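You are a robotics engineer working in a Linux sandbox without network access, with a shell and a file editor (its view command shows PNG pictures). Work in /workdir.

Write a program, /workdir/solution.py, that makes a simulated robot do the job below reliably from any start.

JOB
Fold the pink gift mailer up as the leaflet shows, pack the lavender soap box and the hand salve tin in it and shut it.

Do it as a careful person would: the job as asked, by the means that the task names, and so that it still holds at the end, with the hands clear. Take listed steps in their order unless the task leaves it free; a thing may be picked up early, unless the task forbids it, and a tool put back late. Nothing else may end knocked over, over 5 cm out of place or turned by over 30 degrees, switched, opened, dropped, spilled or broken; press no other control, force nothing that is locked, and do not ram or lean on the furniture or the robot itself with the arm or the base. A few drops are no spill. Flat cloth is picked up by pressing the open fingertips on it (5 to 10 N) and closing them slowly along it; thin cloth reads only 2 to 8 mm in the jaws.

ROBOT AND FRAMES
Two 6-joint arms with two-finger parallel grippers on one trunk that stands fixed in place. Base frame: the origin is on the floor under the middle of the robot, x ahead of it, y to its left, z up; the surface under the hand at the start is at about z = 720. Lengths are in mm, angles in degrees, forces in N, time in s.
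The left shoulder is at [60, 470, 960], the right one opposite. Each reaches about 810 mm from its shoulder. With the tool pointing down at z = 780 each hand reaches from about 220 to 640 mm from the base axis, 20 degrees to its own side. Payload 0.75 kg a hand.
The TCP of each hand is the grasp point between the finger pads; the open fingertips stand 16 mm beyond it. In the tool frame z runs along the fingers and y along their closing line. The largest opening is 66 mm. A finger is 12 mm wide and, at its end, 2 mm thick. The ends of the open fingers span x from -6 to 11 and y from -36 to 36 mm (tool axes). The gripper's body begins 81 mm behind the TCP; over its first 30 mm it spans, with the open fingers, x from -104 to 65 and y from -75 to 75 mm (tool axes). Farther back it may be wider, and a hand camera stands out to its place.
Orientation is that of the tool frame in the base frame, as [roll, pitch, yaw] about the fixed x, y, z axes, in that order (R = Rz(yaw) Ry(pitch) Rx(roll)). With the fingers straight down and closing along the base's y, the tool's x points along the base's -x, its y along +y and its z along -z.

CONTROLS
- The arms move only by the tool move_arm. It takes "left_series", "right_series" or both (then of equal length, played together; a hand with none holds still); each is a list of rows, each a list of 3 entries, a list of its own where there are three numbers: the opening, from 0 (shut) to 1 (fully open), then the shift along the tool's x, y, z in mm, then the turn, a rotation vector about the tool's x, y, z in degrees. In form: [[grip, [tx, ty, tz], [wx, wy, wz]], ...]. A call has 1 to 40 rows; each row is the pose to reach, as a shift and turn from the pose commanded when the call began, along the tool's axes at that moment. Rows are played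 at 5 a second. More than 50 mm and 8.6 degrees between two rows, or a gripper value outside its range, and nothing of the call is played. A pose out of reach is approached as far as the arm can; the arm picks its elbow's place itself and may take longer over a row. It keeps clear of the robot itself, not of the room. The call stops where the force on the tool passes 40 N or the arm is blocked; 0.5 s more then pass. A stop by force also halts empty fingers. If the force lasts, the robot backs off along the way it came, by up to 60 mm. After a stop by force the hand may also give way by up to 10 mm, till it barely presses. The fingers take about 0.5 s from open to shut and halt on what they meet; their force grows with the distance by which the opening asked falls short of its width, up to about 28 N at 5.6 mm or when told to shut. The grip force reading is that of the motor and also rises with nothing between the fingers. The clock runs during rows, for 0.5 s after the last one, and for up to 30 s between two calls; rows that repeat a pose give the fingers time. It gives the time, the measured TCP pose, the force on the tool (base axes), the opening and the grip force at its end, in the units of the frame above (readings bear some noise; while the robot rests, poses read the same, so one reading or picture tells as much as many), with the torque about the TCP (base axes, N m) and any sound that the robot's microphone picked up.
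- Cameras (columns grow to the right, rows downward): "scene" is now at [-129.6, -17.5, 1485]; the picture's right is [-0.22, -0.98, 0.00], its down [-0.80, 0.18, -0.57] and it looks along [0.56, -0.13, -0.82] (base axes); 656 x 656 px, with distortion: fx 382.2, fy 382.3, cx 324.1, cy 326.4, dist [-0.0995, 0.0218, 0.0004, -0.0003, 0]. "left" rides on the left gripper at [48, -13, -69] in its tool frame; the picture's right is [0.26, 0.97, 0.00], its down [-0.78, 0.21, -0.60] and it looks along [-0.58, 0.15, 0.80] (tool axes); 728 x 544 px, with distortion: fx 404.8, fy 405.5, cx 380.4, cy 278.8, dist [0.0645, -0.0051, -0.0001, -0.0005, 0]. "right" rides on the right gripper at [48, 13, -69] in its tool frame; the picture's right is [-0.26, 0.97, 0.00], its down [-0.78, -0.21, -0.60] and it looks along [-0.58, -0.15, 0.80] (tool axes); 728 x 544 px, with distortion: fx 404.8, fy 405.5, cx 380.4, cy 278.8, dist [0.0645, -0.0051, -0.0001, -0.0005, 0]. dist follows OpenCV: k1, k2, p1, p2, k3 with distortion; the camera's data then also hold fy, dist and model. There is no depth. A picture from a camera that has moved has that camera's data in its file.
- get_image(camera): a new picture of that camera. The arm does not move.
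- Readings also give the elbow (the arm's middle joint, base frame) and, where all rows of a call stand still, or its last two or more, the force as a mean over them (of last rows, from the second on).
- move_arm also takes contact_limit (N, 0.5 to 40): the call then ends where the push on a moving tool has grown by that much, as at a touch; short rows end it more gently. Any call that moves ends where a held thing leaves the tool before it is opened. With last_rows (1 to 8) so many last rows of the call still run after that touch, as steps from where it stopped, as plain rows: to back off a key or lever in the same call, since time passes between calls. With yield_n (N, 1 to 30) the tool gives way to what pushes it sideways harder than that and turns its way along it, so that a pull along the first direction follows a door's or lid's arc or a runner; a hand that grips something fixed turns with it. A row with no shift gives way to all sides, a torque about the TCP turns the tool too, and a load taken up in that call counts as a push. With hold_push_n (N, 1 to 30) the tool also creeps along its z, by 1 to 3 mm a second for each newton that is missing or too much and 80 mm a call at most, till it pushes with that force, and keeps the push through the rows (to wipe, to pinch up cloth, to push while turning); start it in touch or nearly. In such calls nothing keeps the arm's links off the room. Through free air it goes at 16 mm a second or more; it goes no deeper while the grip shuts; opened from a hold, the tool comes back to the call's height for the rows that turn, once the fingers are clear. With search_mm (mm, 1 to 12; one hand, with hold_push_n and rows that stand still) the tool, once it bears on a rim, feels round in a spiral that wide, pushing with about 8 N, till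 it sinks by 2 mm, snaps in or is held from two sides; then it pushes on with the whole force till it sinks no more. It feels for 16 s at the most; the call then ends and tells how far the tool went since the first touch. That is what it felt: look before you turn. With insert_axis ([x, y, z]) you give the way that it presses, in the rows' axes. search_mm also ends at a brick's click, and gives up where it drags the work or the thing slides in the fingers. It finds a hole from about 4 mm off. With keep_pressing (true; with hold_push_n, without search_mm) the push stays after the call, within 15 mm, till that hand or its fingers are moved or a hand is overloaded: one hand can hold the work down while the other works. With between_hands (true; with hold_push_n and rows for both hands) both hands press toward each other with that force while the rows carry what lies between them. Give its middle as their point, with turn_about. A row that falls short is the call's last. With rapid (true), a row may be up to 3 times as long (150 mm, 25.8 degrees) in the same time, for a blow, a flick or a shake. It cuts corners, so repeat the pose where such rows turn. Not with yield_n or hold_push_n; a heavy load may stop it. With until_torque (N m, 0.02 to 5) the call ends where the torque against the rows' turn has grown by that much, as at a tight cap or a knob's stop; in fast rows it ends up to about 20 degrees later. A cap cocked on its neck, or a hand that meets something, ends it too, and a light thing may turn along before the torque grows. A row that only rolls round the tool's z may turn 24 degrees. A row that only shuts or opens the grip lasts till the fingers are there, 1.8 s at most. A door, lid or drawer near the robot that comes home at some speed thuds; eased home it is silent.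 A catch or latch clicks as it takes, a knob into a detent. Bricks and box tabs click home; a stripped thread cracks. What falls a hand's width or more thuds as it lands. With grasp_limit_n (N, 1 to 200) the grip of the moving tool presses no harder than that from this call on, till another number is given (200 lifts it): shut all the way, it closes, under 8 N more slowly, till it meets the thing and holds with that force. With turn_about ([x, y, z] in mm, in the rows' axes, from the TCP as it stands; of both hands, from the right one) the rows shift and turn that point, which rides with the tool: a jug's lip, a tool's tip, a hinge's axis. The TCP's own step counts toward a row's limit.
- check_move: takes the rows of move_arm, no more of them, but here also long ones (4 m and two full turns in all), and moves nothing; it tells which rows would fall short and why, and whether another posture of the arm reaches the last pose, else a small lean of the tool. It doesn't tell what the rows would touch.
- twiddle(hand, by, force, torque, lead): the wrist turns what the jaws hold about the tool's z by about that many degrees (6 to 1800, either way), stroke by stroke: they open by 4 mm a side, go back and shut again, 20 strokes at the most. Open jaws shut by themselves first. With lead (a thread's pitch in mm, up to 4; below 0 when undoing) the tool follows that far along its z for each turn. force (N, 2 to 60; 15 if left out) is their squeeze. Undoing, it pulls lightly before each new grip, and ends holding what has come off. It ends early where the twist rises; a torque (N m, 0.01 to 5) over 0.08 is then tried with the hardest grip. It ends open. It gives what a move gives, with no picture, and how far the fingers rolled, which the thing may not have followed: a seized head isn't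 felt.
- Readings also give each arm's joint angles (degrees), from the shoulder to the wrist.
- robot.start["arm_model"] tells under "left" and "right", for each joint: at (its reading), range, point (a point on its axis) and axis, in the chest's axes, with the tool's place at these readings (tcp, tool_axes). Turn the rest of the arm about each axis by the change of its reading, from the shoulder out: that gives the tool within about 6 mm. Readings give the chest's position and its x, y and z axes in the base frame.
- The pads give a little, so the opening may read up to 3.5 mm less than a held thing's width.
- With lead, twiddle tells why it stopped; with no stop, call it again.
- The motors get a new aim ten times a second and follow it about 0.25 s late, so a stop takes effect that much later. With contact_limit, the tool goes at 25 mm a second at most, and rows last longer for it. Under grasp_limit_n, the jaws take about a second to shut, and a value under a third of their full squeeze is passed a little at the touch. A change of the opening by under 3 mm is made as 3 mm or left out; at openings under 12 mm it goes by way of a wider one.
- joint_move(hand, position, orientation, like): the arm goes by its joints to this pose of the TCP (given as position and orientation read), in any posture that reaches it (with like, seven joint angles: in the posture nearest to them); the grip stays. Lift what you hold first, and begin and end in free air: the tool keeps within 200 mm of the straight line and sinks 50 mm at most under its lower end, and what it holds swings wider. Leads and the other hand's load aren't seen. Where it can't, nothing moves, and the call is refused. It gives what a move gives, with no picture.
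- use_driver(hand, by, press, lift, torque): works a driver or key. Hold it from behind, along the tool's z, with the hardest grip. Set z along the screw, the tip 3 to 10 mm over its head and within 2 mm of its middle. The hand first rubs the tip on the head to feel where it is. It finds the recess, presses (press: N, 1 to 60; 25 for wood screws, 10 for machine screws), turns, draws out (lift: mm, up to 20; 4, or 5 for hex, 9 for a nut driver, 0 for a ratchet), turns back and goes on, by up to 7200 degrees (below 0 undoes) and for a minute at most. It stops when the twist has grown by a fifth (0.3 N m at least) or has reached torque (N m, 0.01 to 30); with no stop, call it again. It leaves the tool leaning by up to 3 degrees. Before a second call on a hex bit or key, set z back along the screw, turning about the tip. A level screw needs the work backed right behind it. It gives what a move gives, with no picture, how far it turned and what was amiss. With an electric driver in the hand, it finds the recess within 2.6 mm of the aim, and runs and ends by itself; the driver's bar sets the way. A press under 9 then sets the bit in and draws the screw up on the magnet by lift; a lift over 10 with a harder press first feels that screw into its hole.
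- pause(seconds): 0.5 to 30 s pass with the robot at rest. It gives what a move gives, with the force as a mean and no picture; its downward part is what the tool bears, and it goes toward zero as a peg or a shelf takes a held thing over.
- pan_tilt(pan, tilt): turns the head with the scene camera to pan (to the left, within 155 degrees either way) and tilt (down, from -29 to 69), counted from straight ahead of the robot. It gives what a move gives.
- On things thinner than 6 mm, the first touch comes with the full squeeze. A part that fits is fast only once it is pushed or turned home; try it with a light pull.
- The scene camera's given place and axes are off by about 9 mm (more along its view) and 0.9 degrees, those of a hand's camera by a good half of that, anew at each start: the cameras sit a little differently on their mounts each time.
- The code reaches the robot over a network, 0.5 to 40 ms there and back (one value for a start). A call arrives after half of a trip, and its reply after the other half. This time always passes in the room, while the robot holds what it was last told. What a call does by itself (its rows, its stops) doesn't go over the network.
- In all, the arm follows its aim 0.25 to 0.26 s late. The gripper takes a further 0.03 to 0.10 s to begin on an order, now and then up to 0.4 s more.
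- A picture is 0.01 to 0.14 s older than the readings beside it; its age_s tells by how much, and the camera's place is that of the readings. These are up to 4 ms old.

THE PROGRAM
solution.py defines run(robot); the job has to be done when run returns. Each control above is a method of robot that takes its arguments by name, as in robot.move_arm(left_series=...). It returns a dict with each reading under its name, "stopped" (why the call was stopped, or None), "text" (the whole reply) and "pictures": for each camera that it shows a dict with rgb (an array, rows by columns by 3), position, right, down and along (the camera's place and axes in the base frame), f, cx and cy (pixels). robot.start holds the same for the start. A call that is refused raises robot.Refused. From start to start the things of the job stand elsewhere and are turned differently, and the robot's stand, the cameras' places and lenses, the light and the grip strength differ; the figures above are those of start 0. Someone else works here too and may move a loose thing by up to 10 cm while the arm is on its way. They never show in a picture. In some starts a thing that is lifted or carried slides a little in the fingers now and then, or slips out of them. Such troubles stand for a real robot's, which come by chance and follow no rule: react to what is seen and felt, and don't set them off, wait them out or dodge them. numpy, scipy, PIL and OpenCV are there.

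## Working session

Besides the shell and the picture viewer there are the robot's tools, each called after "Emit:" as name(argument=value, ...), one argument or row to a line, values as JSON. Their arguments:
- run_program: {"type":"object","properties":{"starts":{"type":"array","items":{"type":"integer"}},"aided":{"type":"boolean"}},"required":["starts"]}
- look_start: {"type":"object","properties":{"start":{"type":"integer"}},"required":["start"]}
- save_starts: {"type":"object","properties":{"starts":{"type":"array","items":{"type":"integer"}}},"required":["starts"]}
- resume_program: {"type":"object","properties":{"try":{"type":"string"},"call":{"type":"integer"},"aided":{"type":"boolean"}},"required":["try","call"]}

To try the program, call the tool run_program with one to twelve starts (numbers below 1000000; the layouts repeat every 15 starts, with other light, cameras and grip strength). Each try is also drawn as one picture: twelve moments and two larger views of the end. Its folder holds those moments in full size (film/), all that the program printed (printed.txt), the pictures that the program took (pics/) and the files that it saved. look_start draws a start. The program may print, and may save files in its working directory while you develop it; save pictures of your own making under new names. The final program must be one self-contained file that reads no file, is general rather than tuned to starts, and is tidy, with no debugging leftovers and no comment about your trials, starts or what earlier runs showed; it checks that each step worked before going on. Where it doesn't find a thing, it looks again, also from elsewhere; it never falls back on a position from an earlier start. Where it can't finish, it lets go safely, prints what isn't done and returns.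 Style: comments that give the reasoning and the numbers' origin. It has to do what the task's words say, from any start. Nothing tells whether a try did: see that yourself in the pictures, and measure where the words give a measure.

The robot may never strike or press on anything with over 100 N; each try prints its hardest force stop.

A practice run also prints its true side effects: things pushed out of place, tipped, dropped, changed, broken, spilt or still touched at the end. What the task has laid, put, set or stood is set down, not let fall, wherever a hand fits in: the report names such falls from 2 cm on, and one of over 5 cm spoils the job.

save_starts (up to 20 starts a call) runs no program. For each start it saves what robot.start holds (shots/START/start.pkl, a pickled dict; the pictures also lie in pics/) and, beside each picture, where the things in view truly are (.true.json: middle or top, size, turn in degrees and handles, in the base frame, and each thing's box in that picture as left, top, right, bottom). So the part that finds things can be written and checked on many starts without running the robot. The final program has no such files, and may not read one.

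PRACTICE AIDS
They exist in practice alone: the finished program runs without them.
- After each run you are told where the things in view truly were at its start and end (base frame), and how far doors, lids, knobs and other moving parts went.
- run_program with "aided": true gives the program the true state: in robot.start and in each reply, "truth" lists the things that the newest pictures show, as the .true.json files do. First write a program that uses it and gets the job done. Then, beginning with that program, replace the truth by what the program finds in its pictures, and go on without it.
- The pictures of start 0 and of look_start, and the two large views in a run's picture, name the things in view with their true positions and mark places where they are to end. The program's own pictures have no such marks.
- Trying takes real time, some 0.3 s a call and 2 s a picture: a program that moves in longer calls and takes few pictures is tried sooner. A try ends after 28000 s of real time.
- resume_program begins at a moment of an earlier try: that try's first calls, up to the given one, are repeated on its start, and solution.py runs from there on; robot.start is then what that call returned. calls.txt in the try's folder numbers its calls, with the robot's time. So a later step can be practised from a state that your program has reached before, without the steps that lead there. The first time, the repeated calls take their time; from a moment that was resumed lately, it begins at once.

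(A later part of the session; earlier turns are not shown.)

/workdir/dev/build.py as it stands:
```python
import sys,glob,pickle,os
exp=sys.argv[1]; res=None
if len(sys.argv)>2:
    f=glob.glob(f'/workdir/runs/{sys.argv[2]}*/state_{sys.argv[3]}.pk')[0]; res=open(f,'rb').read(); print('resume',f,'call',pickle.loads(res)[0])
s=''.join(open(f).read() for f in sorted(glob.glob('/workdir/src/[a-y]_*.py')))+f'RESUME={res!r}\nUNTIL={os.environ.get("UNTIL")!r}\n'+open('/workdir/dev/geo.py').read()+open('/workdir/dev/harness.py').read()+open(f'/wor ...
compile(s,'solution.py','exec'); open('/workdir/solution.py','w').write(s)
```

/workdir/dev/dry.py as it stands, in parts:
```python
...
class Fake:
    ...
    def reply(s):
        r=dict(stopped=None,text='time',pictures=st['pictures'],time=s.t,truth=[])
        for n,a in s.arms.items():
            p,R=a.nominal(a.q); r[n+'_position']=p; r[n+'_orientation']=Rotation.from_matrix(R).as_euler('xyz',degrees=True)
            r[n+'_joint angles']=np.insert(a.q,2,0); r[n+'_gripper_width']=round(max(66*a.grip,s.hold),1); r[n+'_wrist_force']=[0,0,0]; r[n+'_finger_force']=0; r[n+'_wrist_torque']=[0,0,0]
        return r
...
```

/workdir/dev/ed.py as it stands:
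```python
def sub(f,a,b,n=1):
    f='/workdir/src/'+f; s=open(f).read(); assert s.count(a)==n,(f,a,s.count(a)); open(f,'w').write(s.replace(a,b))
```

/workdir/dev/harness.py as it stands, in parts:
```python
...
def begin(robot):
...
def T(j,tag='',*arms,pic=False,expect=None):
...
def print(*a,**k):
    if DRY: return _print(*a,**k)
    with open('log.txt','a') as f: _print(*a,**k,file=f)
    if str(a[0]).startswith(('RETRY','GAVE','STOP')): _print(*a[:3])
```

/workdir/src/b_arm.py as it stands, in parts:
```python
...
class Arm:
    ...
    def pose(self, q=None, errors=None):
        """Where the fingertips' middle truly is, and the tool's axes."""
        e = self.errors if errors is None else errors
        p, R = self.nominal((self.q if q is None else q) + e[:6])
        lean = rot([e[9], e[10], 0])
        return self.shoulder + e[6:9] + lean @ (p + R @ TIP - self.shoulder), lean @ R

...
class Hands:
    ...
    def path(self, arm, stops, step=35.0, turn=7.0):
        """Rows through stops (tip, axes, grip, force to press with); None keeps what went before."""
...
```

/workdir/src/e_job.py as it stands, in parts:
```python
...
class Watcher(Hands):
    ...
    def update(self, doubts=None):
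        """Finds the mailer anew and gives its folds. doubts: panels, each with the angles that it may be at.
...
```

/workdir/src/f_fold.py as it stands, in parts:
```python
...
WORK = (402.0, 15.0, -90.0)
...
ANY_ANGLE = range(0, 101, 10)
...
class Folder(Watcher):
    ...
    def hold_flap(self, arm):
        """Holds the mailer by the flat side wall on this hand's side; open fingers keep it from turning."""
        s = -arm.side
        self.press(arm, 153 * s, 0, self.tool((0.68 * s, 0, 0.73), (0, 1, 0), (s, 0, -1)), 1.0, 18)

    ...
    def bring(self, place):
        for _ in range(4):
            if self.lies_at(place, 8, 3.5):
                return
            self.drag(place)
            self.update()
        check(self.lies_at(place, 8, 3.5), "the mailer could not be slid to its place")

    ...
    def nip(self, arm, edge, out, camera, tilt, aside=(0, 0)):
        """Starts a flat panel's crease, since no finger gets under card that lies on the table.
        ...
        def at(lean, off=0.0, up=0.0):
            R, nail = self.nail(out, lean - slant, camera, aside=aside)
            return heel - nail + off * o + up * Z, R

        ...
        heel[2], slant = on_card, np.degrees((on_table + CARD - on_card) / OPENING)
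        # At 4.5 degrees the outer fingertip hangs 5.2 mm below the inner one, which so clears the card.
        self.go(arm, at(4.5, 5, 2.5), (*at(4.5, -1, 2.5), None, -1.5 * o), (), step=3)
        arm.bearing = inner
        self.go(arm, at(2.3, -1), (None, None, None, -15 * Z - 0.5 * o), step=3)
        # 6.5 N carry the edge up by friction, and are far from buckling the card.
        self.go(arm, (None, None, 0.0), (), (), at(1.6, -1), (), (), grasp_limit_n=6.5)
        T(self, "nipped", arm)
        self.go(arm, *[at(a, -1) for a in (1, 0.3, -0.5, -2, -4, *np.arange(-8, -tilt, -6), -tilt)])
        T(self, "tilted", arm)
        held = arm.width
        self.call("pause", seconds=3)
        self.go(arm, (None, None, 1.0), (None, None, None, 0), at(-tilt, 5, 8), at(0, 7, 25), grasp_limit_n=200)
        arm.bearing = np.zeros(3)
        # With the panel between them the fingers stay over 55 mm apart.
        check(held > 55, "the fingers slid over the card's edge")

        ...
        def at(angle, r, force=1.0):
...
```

```bash
cd /workdir && for s in 0 1 4 6; do echo "== $s"; grep -n -A3 "nip heel" runs/092_start$s/log.txt | cut -c1-260; done
```

```text
== 0
7:   nip heel 0.1 slant 0.2
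8-[66] nipped: rbe=1 | off [-0. -0.6] -0.0 | r miss [ 1 -0 -0] F [-1 1 12] w 65 f+/back:0 f-/right back ear:-2
9-[67] tilted: rbe=38 | off [-0. -0.6] -0.0 | r miss [ 0 -0 -1] F [ 5 -2 14] w 61 f+/back:-0 f-/right back ear:-2
10-   see [299.8  17.  -91.1] 1.00 {'back': 0, 'right back ear': 16} err [ 1.   0.  -0.1]
--
24:   nip heel -0.1 slant 0.1
25-[119] nipped: B=80 rO=0 | off [-1.5 0.6] 0.1 | r miss [1 1 0] F [ 0 -0 12] w 66 f+/floor:-0 f-/front:-2
26-[120] tilted: F=35 | off [-1.5 0.6] 0.2 | r miss [ 2 1 -1] F [ 4 -6 17] w 63 f+/floor:-0 f-/front:-2
27-[125] 48: F=31 lT=8 | off [-3.1 2.4] 0.5 tilt 7 z 742.0 | r miss [-3 -8 -1] F [-2 -3 -5] w 66 | l miss [-0 3 -0] F [-1 -0 25] w 66 f-/left outer:1 f-/left top:1
--
50:   nip heel -0.0 slant 0.2
51-[175] nipped: | off [-1.7 -0.5] -0.2 | r miss [ 1 0 -0] F [ 0 -0 14] w 65 f-/right top:-0 f+/right inner:-0 f+/table:1
52-[176] tilted: rfe=84 rT=11 rI=23 | off [-1.7 -0.5] -0.2 | r miss [ 1 0 -0] F [ 4 -3 15] w 64 f-/right back ear:-4 f-/right front ear:-6 f-/right top:-0 f+/right inner:0 f-/right inner:1
53-   see [409.   14.1 -89.3] 0.94 {'back': 74} err [ 0.4 -1.6  0.2]
--
75:   nip heel 0.6 slant -0.0
76-[233] nipped: | off [-1.7 0.6] 0.1 | l miss [-2 -1 -0] F [-2 -2 12] w 66 f+/left outer:0 f+/left top:0 f-/left inner:-2
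77-[234] tilted: lfe=83 lbe=78 lT=14 lI=20 | off [-1.7 0.6] 0.1 | l miss [-1 -1 0] F [-6 -4 17] w 65 f+/left back ear:-6 f+/left front ear:-7 f+/left outer:0 f+/left top:0 f-/left inner:-2
78-   see [405.9  14.1 -91. ] 0.92 {'back': 89} err [ 0.2 -1.4  0. ]
== 1
8:   nip heel -0.4 slant 0.3
9-[68] nipped: rbe=1 | off [-0. 0.] -0.2 | r miss [ 1 -0 -0] F [-0 2 11] w 65 f+/back:-0 f-/right back ear:-2 f-/table:1
10-[69] tilted: rbe=37 | off [-0. 0.] -0.2 | r miss [ 1 0 -1] F [ 6 -2 15] w 58 f+/back:0 f-/right back ear:-2
11-   see [302.8  18.9 -87.6] 0.99 {'back': 1, 'right back ear': 11} err [ 0.1 -0.   0.6]
--
25:   nip heel -0.5 slant -0.2
26-[121] nipped: B=78 | off [-0.1 2. ] -0.1 | r miss [1 1 0] F [ 0 -0 12] w 65 f+/floor:-0 f-/front:-2 f-/table:0
27-[122] tilted: F=0 | off [0. 2.] -0.1 | r miss [ 2 7 -4] F [-1 -0 12] w 51 f+/floor:-0
28-RETRY 124 the fingers slid over the card's edge [('raise_front', 1153), ('nip', 1046), ('check', 57)]
--
33:   nip heel -0.5 slant 0.1
34-[146] nipped: F=1 | off [0.2 0.3] -0.1 | r miss [1 1 0] F [-1 1 12] w 66 f+/floor:-0 f-/front:-3 f-/table:1
35-[147] tilted: F=6 | off [0.2 0.3] -0.1 | r miss [ 2 7 -4] F [-1 1 8] w 47 f+/floor:-0
36-RETRY 149 the fingers slid over the card's edge [('raise_front', 1153), ('nip', 1046), ('check', 57)]
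--
41:   nip heel -0.2 slant -0.3
42-[171] nipped: F=6 | off [0.3 0.7] -0.3 | r miss [ 1 1 -0] F [-1 1 12] w 65 f+/floor:-1 f-/front:-2 f-/table:0
43-[172] tilted: F=40 | off [0.2 0.6] -0.3 | r miss [ 2 1 -1] F [ 3 -5 16] w 63 f+/floor:0 f-/front:-3
44-[177] 48: F=34 lO=-1 lT=8 | off [-1. 1.4] -0.1 tilt 6 z 740.0 | r miss [-4 -6 -0] F [-1 -3 -4] w 66 f-/front:-0 | l miss [-0 0 -0] F [-1 -5 23] w 66
--
67:   nip heel -0.3 slant -0.1
68-[227] nipped: | off [-0.4 -0.4] -0.3 | r miss [-0 -1 -0] F [-0 1 12] w 66 f-/right outer:-1 f-/right top:-1 f+/right inner:-2 f+/table:0
69-[228] tilted: rfe=84 rT=13 rI=20 | off [-0.4 -0.4] -0.3 | r miss [-1 -1 -0] F [ 3 -3 15] w 64 f-/right back ear:-5 f-/right front ear:-7 f-/right outer:-1 f-/right top:-1 f+/right inner:-2
70-   see [407.9  12.6 -89.1] 0.95 {'back': 75} err [ 0.2 -0.3  0.2]
--
92:   nip heel 0.2 slant -0.2
93-[285] nipped: rO=90 | off [-0.8 0.7] -0.3 | l miss [-2 1 -0] F [-1 1 12] w 66 f+/left outer:-0 f+/left top:-0 f-/left inner:-1 f-/table:1
94-[286] tilted: lbe=78 lT=12 lI=22 | off [-0.8 0.7] -0.3 | l miss [-2 1 0] F [-4 -2 17] w 64 f+/left back ear:-5 f+/left front ear:-6 f+/left outer:0 f+/left top:0 f-/left inner:-1
95-   see [406.   15.  -90.8] 0.93 {'back': 88} err [-0.8  0.   0. ]
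== 4
8:   nip heel -0.3 slant -0.0
9-[68] nipped: rbe=1 | off [-0.5 0. ] 0.2 | r miss [ 1 -0 0] F [ 1 1 11] w 66 f+/back:-0 f-/right back ear:-0 f-/table:1
10-[69] tilted: rbe=37 | off [-0.5 0. ] 0.2 | r miss [ 1 -1 -1] F [ 6 -2 15] w 60 f+/back:-0 f-/right back ear:-1
11-   see [301.   18.3 -92. ] 0.99 {'back': 0, 'right back ear': 13} err [ 0.3 -0.8  0.2]
--
25:   nip heel -0.1 slant -0.1
26-[121] nipped: F=1 B=80 | off [1.1 0.5] 0.2 | r miss [-0 -0 -0] F [ 0 -0 12] w 66 f+/floor:-0 f-/front:-2 f-/table:0
27-[122] tilted: F=8 | off [1.1 0.5] 0.2 | r miss [ 1 6 -4] F [-1 -0 10] w 48 f+/floor:-1
28-RETRY 124 the fingers slid over the card's edge [('raise_front', 1153), ('nip', 1046), ('check', 57)]
--
33:   nip heel 0.1 slant -0.2
34-[146] nipped: F=7 | off [1.3 0.6] 0.0 | r miss [ 1 0 -0] F [ 1 -0 12] w 66 f+/floor:-0 f-/front:-1 f-/table:1
35-[147] tilted: F=42 | off [1.1 0.6] 0.0 | r miss [ 1 1 -1] F [ 5 -6 16] w 63 f+/floor:-0 f-/front:-2
36-[152] 48: F=36 lT=8 | off [-0.1 1.2] -0.1 tilt 7 z 740.0 | r miss [-3 -5 -1] F [-2 -2 -5] w 66 f-/front:-1 | l miss [ 1 4 -1] F [ 1 -0 19] w 65 f+/left outer:0 f-/left outer:0 f+/left top:0 f-/left top:0
--
59:   nip heel -0.4 slant 0.2
60-[202] nipped: | off [0.8 0.6] -0.1 | r miss [ 1 -1 0] F [ 2 -2 14] w 66 f-/right outer:-0 f-/right top:-0 f+/right inner:-2 f+/table:1
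61-[203] tilted: rT=11 rI=22 | off [0.8 0.6] -0.1 | r miss [ 1 -1 -0] F [ 4 -3 17] w 64 f-/right back ear:-4 f-/right front ear:-8 f-/right outer:-0 f-/right top:-0 f+/right inner:-2
62-   see [406.9  15.8 -89.3] 0.99 {'back': 74} err [-0.8  0.7 -0. ]
--
84:   nip heel 0.0 slant 0.2
85-[260] nipped: lI=1 | off [1.7 0.2] 0.1 | l miss [-0 -1 -0] F [-0 1 14] w 66 f+/left outer:-0 f+/left top:-0 f-/left inner:-0
86-[261] tilted: lfe=81 lbe=77 lT=11 lI=23 | off [1.7 0.2] 0.1 | l miss [-0 -0 -0] F [-2 0 17] w 63 f+/left back ear:-4 f+/left front ear:-6 f+/left outer:1 f+/left top:-1 f+/left inner:1 f-/left inner:-1
87-   see [402.3  14.7 -90.2] 0.95 {'back': 90} err [-0.4  1.1 -0.3]
== 6
8:   nip heel 0.3 slant 0.3
9-[68] nipped: rbe=2 | off [ 0.1 -0.4] -0.0 | r miss [ 2 -0 0] F [ 2 -0 13] w 64 f+/back:0 f-/right back ear:-2
10-[69] tilted: rbe=38 | off [ 0.1 -0.4] -0.0 | r miss [ 0 -0 -1] F [ 5 -2 16] w 61 f+/back:-0 f-/right back ear:-2
11-   see [295.8  18.6 -90.5] 1.00 {'back': 0, 'right back ear': 13} err [ 0.4 -0.3  0.1]
--
25:   nip heel 0.4 slant 0.1
26-[121] nipped: B=79 rfe=1 | off [0.5 1.8] -0.0 | r miss [2 1 0] F [ 2 -0 12] w 66 f+/floor:1 f-/front:-1
27-[122] tilted: F=35 | off [0.6 1.8] -0.1 | r miss [ 2 1 -0] F [ 5 -6 18] w 64 f+/floor:0 f-/front:-2
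28-[127] 48: F=32 lO=-2 lT=10 | off [-1.6 3.8] 0.6 tilt 7 z 744.0 | r miss [-4 -7 1] F [-2 -2 -5] w 66 | l miss [ 0 1 -0] F [-1 -3 23] w 66
--
52:   nip heel 0.4 slant -0.2
53-[182] nipped: | off [ 0.3 -0.2] -0.3 | r miss [ 1 -0 0] F [ 1 1 11] w 65 f-/right outer:0 f-/right top:0 f+/right inner:-2
54-[183] tilted: rT=10 rI=23 | off [ 0.3 -0.2] -0.3 | r miss [ 0 -0 -0] F [ 4 -3 16] w 64 f-/right back ear:-5 f-/right front ear:-7 f-/right outer:-0 f-/right top:-0 f+/right inner:-2
55-   see [402.5  14.1 -89.1] 0.93 {'back': 74} err [-0.2  0.4  0. ]
--
76:   nip heel -0.2 slant 0.0
77-[238] nipped: lO=-0 | off [-0. 0.3] -0.5 | l miss [-2 0 0] F [ 0 2 13] w 66 f+/left outer:0 f+/left top:-0 f-/left inner:-1 f-/table:1
78-[239] tilted: lfe=82 lbe=78 lT=11 lI=23 | off [-0. 0.7] -0.5 | l miss [-1 1 0] F [-5 -3 16] w 63 f+/left back ear:-5 f+/left front ear:-6 f+/left outer:1 f+/left top:-0 f-/left inner:-2
79-   see [402.5  15.5 -90. ] 0.85 {'back': 89} err [-0.2  0.1  0.3]
```

```bash
cd /workdir && cat dev/ed.py && cat > dev/e53.py <<'EOF'
def run(robot):
    j=begin(robot); arm=j.right
    j.bring(WORK); j.update({"front": ANY_ANGLE}); j.hold_flap(j.left); j.update()
    go=j.go
    def slow(arm,*stops,**k):
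        if len(stops)>8:
            for i in range(0,len(stops)):
                go(arm,stops[i],**k); print('   row',i,'F',j.robot.truth['front wall']['now'],'w',arm.width,'grip',j.reply['right_finger_force'],'force',j.mailer.R.T@arm.force,'lean',round(np.degrees(np.arcsin(arm.pose()[1][2,1])),1))
        else: go(arm,*stops,**k)
    j.go=slow
    try: j.nip(arm, (55, -121.9), (0, -1), (-1, 0, 0), 32)
    except Failed as e: print('STOP',e)
    T(j,'end')
EOF
python3 dev/build.py e53 092_start1 back
```

```text
def sub(f,a,b,n=1):
    f='/workdir/src/'+f; s=open(f).read(); assert s.count(a)==n,(f,a,s.count(a)); open(f,'w').write(s.replace(a,b))
resume /workdir/runs/092_start1/state_back.pk call 103
```

Emit:
resume_program(
  try="runs/092_start1",
  call=103,
  aided=true,
)

```text
start 1: the program ran to its end; ended at 269 s after 30 calls; force stops 0; side effects: gift mailer left roll is still touched; picture: runs/093_start1/film.png
truly, at the start (base frame, mm): pink gift mailer middle [300.0, -2.0, 721.0], turned -65.0 degrees; lavender soap box middle [330.0, -369.0, 733.0], turned -87.0 degrees; pink gift mailer inside top [304.0, 0.0, 723.0], turned -65.0 degrees; hand salve tin middle [423.0, -371.0, 732.0], turned -91.0 degrees; pink gift mailer front wall middle [218.0, -39.0, 721.0], turned to 0.0 degrees (shut 90.0, open 0.0); pink gift mailer back wall middle [382.0, 36.0, 721.0], turned to -0.0 degrees (shut 90.0, open 0.0); pink gift mailer right outer wall middle [352.0, -115.0, 721.0], turned to -0.0 degrees (shut 90.0, open 0.0); pink gift mailer left outer wall middle [248.0, 112.0, 721.0], turned to -0.0 degrees (shut 90.0, open 0.0); pink gift mailer right front ear middle [267.0, -144.0, 721.0], turned to -0.0 degrees (shut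 90.0, open 0.0); pink gift mailer right back ear middle [429.0, -70.0, 721.0], turned to 0.0 degrees (shut 90.0, open 0.0); pink gift mailer left back ear middle [333.0, 141.0, 721.0], turned to 0.0 degrees (shut 90.0, open 0.0); pink gift mailer right wall top middle [366.0, -147.0, 721.0], turned to 0.0 degrees (shut 90.0, open 0.0); pink gift mailer left wall top middle [233.0, 144.0, 721.0], turned to 0.0 degrees (shut 90.0, open 0.0); pink gift mailer lid middle [463.0, 73.0, 721.0], turned to -0.0 degrees (shut 90.0, open 0.0); pink gift mailer right inner wall middle [381.0, -178.0, 721.0], turned to 0.0 degrees (shut 90.0, open 0.0); pink gift mailer left inner wall middle [219.0, 175.0, 721.0], turned to 0.0 degrees (shut 90.0, open 0.0)
truly, at the end (base frame, mm): pink gift mailer middle [408.0, 16.0, 722.0], turned -89.0 degrees; lavender soap box middle [330.0, -369.0, 733.0], turned -87.0 degrees; pink gift mailer inside top [412.0, 16.0, 723.0], turned -89.0 degrees; hand salve tin middle [423.0, -371.0, 732.0], turned -91.0 degrees; pink gift mailer left wall top middle [407.0, 175.0, 721.0], turned to 0.2 degrees (shut 90.0, open 0.0); pink gift mailer left inner wall middle [406.0, 210.0, 722.0], turned to 0.5 degrees (shut 90.0, open 0.0); pink gift mailer left outer wall middle [407.0, 141.0, 721.0], turned to -0.0 degrees (shut 90.0, open 0.0); pink gift mailer front wall middle [318.0, 15.0, 722.0], turned to 0.0 degrees (shut 90.0, open 0.0); pink gift mailer right front ear middle [320.0, -102.0, 722.0], turned to 0.5 degrees (shut 90.0, open 0.0); pink gift mailer left back ear middle [472.0, 132.0, 751.0], turned to -1.2 degrees (shut 90.0, open 0.0); pink gift mailer left front ear middle [318.0, 131.0, 722.0], turned to 0.8 degrees (shut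 90.0, open 0.0); pink gift mailer right outer wall middle [410.0, -109.0, 722.0], turned to 0.0 degrees (shut 90.0, open 0.0); pink gift mailer left lid wing middle [490.0, 122.0, 840.0], turned to 0.0 degrees (shut 90.0, open 0.0); pink gift mailer right wall top middle [410.0, -144.0, 722.0], turned to 0.1 degrees (shut 90.0, open 0.0); pink gift mailer back wall middle [473.0, 16.0, 753.0], turned to 79.1 degrees (shut 90.0, open 0.0); pink gift mailer right inner wall middle [410.0, -179.0, 722.0], turned to -0.0 degrees (shut 90.0, open 0.0)
truly, parts that move: pink gift mailer front wall turns from 90 (shut) to 0 (open) degrees: 0 at the start, 0 to 15.9 on the way, 0 at the end; pink gift mailer back wall turns from 90 (shut) to 0 (open) degrees: -0 at the start, -0 to 141.1 on the way, 79.1 at the end; pink gift mailer right outer wall turns from 90 (shut) to 0 (open) degrees: -0 at the start, -0 to 0.7 on the way, 0 at the end; pink gift mailer left outer wall turns from 90 (shut) to 0 (open) degrees: -0 at the start, -2.6 to 0.8 on the way, -0 at the end; pink gift mailer right front ear turns from 90 (shut) to 0 (open) degrees: -0 at the start, -0 to 0.5 on the way, 0.5 at the end; pink gift mailer right back ear turns from 90 (shut) to 0 (open) degrees: 0 at the start, -44.1 to 49.6 on the way, -0.1 at the end; pink gift mailer left back ear turns from 90 (shut) to 0 (open) degrees: 0 at the start, -10.4 to 0 on the way, -1.2 at the end; pink gift mailer right wall top turns from 90 (shut) to 0 (open) degrees: 0 at the start, 0 to 0.2 on the way, 0.1 at the end
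STOP the fingers slid over the card's edge
```

```bash
cd /workdir && cat runs/093_start1/log.txt | cut -c1-200
```

```text
   see [405.   13.8 -89.1] 0.97 {'back': 80} err [-0.7 -0.1  0.2]
   see [404.6  13.8 -89.1] 0.96 {'back': 80, 'front': 2} err [-1.1 -0.2  0.2]
   see [405.3  13.3 -89.1] 0.95 {'back': 80} err [-0.4  0.   0.2]
   nip heel -0.3 slant -0.2
[121] nipped: lbe=-1 | off [-0. 0.5] -0.3 | r miss [2 0 0] F [-0 -1 12] w 66 f+/floor:-0 f-/front:-2 f-/table:0
   row 0 F 1.3 w 65.6 grip 7.0 force [ 0.7 -1.  12.8] lean 1.0
   row 1 F 2.0 w 65.6 grip 6.8 force [ 0.1 -1.1 13.3] lean 0.3
   row 2 F 2.6 w 65.6 grip 7.0 force [-0.5 -0.5 12.4] lean -0.3
   row 3 F 4.1 w 65.3 grip 6.9 force [ 1.4 -0.8 12.9] lean -1.7
   row 4 F 6.1 w 65.3 grip 6.2 force [ 0.7 -0.7 12.1] lean -3.6
   row 5 F 10.1 w 65.1 grip 5.4 force [ 1.4 -1.7 13.7] lean -7.4
   row 6 F 15.9 w 64.9 grip 5.7 force [ 3.1 -2.9 15.3] lean -13.3
   row 7 F 0.0 w 49.3 grip 0.0 force [-3.9  3.1  8.5] lean -18.9
   row 8 F 0.0 w 37.4 grip 0.2 force [0.2 0.9 7.4] lean -24.6
   row 9 F 0.0 w 26.0 grip 0.1 force [ 1.1 -1.1  6.7] lean -30.7
[131] tilted: B=79 | off [ 0.3 -0.3] -0.7 | r miss [ 7 7 -10] F [ 1 -1 7] w 26 f+/front:-0
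STOP the fingers slid over the card's edge
[133] end: | off [-0.2 0.4] -0.3
```

```bash
cd /workdir && python3 - <<'EOF'
import sys; sys.path.insert(0,'dev')
from ed import sub
sub('f_fold.py','''        self.go(arm, *[at(a, -1) for a in (1, 0.3, -0.5, -2, -4, *np.arange(-8, -tilt, -6), -tilt)])
''','''        # The inner fingertip sticks on the card and would use up the squeeze, so the hand pushes after it with 4 N.
        self.go(arm, (*at(1, -1), None, -15 * Z - 4 * o),
                *[at(a, -1) for a in (0.3, -0.5, -2, -4, *np.arange(-8, -tilt, -6), -tilt)])
''')
EOF
python3 dev/build.py e53 092_start1 back
```

```text
resume /workdir/runs/092_start1/state_back.pk call 103
```

Emit:
resume_program(
  try="runs/092_start1",
  call=103,
  aided=true,
)

```text
start 1: the program ran to its end; ended at 269 s after 30 calls; force stops 0; side effects: gift mailer left side is still touched; gift mailer left roll is still touched; picture: runs/094_start1/film.png
truly, at the start (base frame, mm): pink gift mailer middle [300.0, -2.0, 721.0], turned -65.0 degrees; lavender soap box middle [330.0, -369.0, 733.0], turned -87.0 degrees; pink gift mailer inside top [304.0, 0.0, 723.0], turned -65.0 degrees; hand salve tin middle [423.0, -371.0, 732.0], turned -91.0 degrees; pink gift mailer front wall middle [218.0, -39.0, 721.0], turned to 0.0 degrees (shut 90.0, open 0.0); pink gift mailer back wall middle [382.0, 36.0, 721.0], turned to -0.0 degrees (shut 90.0, open 0.0); pink gift mailer right outer wall middle [352.0, -115.0, 721.0], turned to -0.0 degrees (shut 90.0, open 0.0); pink gift mailer left outer wall middle [248.0, 112.0, 721.0], turned to -0.0 degrees (shut 90.0, open 0.0); pink gift mailer right front ear middle [267.0, -144.0, 721.0], turned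 to -0.0 degrees (shut 90.0, open 0.0); pink gift mailer right back ear middle [429.0, -70.0, 721.0], turned to 0.0 degrees (shut 90.0, open 0.0); pink gift mailer left back ear middle [333.0, 141.0, 721.0], turned to 0.0 degrees (shut 90.0, open 0.0); pink gift mailer right wall top middle [366.0, -147.0, 721.0], turned to 0.0 degrees (shut 90.0, open 0.0); pink gift mailer left wall top middle [233.0, 144.0, 721.0], turned to 0.0 degrees (shut 90.0, open 0.0); pink gift mailer lid middle [463.0, 73.0, 721.0], turned to -0.0 degrees (shut 90.0, open 0.0); pink gift mailer right inner wall middle [381.0, -178.0, 721.0], turned to 0.0 degrees (shut 90.0, open 0.0); pink gift mailer left inner wall middle [219.0, 175.0, 721.0], turned to 0.0 degrees (shut 90.0, open 0.0)
truly, at the end (base frame, mm): pink gift mailer middle [408.0, 16.0, 722.0], turned -89.0 degrees; lavender soap box middle [330.0, -369.0, 733.0], turned -87.0 degrees; hand salve tin middle [423.0, -371.0, 732.0], turned -91.0 degrees; pink gift mailer left wall top middle [405.0, 176.0, 721.0], turned to 0.3 degrees (shut 90.0, open 0.0); pink gift mailer left inner wall middle [404.0, 210.0, 722.0], turned to 0.5 degrees (shut 90.0, open 0.0); pink gift mailer left outer wall middle [406.0, 141.0, 721.0], turned to -0.0 degrees (shut 90.0, open 0.0); pink gift mailer front wall middle [319.0, 14.0, 729.0], turned to 14.7 degrees (shut 90.0, open 0.0); pink gift mailer right front ear middle [323.0, -102.0, 729.0], turned to 0.5 degrees (shut 90.0, open 0.0); pink gift mailer left back ear middle [471.0, 134.0, 751.0], turned to -1.2 degrees (shut 90.0, open 0.0); pink gift mailer left front ear middle [318.0, 131.0, 729.0], turned to 0.8 degrees (shut 90.0, open 0.0); pink gift mailer right outer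 wall middle [411.0, -109.0, 722.0], turned to 0.0 degrees (shut 90.0, open 0.0); pink gift mailer left lid wing middle [489.0, 123.0, 840.0], turned to 0.0 degrees (shut 90.0, open 0.0); pink gift mailer right wall top middle [412.0, -144.0, 722.0], turned to 0.1 degrees (shut 90.0, open 0.0); pink gift mailer back wall middle [473.0, 18.0, 753.0], turned to 79.1 degrees (shut 90.0, open 0.0); pink gift mailer right inner wall middle [413.0, -178.0, 722.0], turned to -0.0 degrees (shut 90.0, open 0.0); pink gift mailer right back ear middle [476.0, -98.0, 751.0], turned to -0.0 degrees (shut 90.0, open 0.0)
truly, parts that move: pink gift mailer front wall turns from 90 (shut) to 0 (open) degrees: 0 at the start, 0 to 34.4 on the way, 14.7 at the end; pink gift mailer back wall turns from 90 (shut) to 0 (open) degrees: -0 at the start, -0 to 81.8 on the way, 79.1 at the end; pink gift mailer right outer wall turns from 90 (shut) to 0 (open) degrees: -0 at the start, -0 to 0.6 on the way, 0 at the end; pink gift mailer left outer wall turns from 90 (shut) to 0 (open) degrees: -0 at the start, -0 to -0 on the way, -0 at the end; pink gift mailer right front ear turns from 90 (shut) to 0 (open) degrees: -0 at the start, -0 to 0.5 on the way, 0.5 at the end; pink gift mailer right back ear turns from 90 (shut) to 0 (open) degrees: 0 at the start, 0 to 0 on the way, -0 at the end; pink gift mailer left back ear turns from 90 (shut) to 0 (open) degrees: 0 at the start, -1.3 to 0 on the way, -1.2 at the end; pink gift mailer right wall top turns from 90 (shut) to 0 (open) degrees: 0 at the start, 0 to 0.1 on the way, 0.1 at the end
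```

```bash
cd /workdir && cat runs/094_start1/log.txt | cut -c1-200
```

```text
   see [404.5  13.8 -89.1] 0.95 {'back': 80} err [-0.2 -0.2  0.3]
   see [404.2  13.9 -89.1] 0.96 {'back': 80, 'front': 2} err [-0.5 -0.   0.3]
   see [404.2  13.9 -89.1] 0.96 {'back': 80} err [-0.5 -0.   0.3]
   nip heel -0.5 slant -0.2
[121] nipped: B=78 lbe=-1 | off [-0.1 1.5] 0.2 | r miss [2 1 0] F [ 0 0 14] w 65 f+/floor:-0 f-/front:-2 f-/table:0
   row 0 F 1.3 w 65.3 grip 6.4 force [-0.2 -6.7 14. ] lean 1.3
   row 1 F 1.6 w 65.3 grip 6.6 force [ 1.2 -6.  14.1] lean 0.9
   row 2 F 2.6 w 65.1 grip 6.6 force [ 1.5 -6.8 17.1] lean -0.1
   row 3 F 4.3 w 65.1 grip 6.8 force [ 1.2 -6.3 14.1] lean -1.6
   row 4 F 6.2 w 65.1 grip 6.0 force [ 1.5 -7.  14.3] lean -3.5
   row 5 F 10.2 w 64.9 grip 6.0 force [ 1.7 -8.2 16. ] lean -7.3
   row 6 F 16.2 w 64.7 grip 5.8 force [ 3.1 -8.3 15.9] lean -13.2
   row 7 F 22.1 w 64.5 grip 4.2 force [ 2.3 -8.9 16.2] lean -18.9
   row 8 F 28.5 w 64.0 grip 7.6 force [ 4.2 -9.8 17. ] lean -25.0
   row 9 F 34.1 w 63.6 grip 6.8 force [ 3.3 -9.7 17.9] lean -30.5
[131] tilted: F=34 | off [-0.2 1.5] 0.2 | r miss [ 2 2 -1] F [ 3 -10 18] w 64 f+/floor:-0 f-/front:-2
[133] end: F=15 | off [-0.4 1.5] 0.3
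```

```bash
cd /workdir && python3 - <<'EOF'
import sys; sys.path.insert(0,'dev')
from ed import sub
sub('f_fold.py','pushes after it with 4 N','pushes after it with 3 N')
sub('f_fold.py','-15 * Z - 4 * o','-15 * Z - 3 * o')
EOF
python3 dev/build.py e40; nproc
```

```text
2
```

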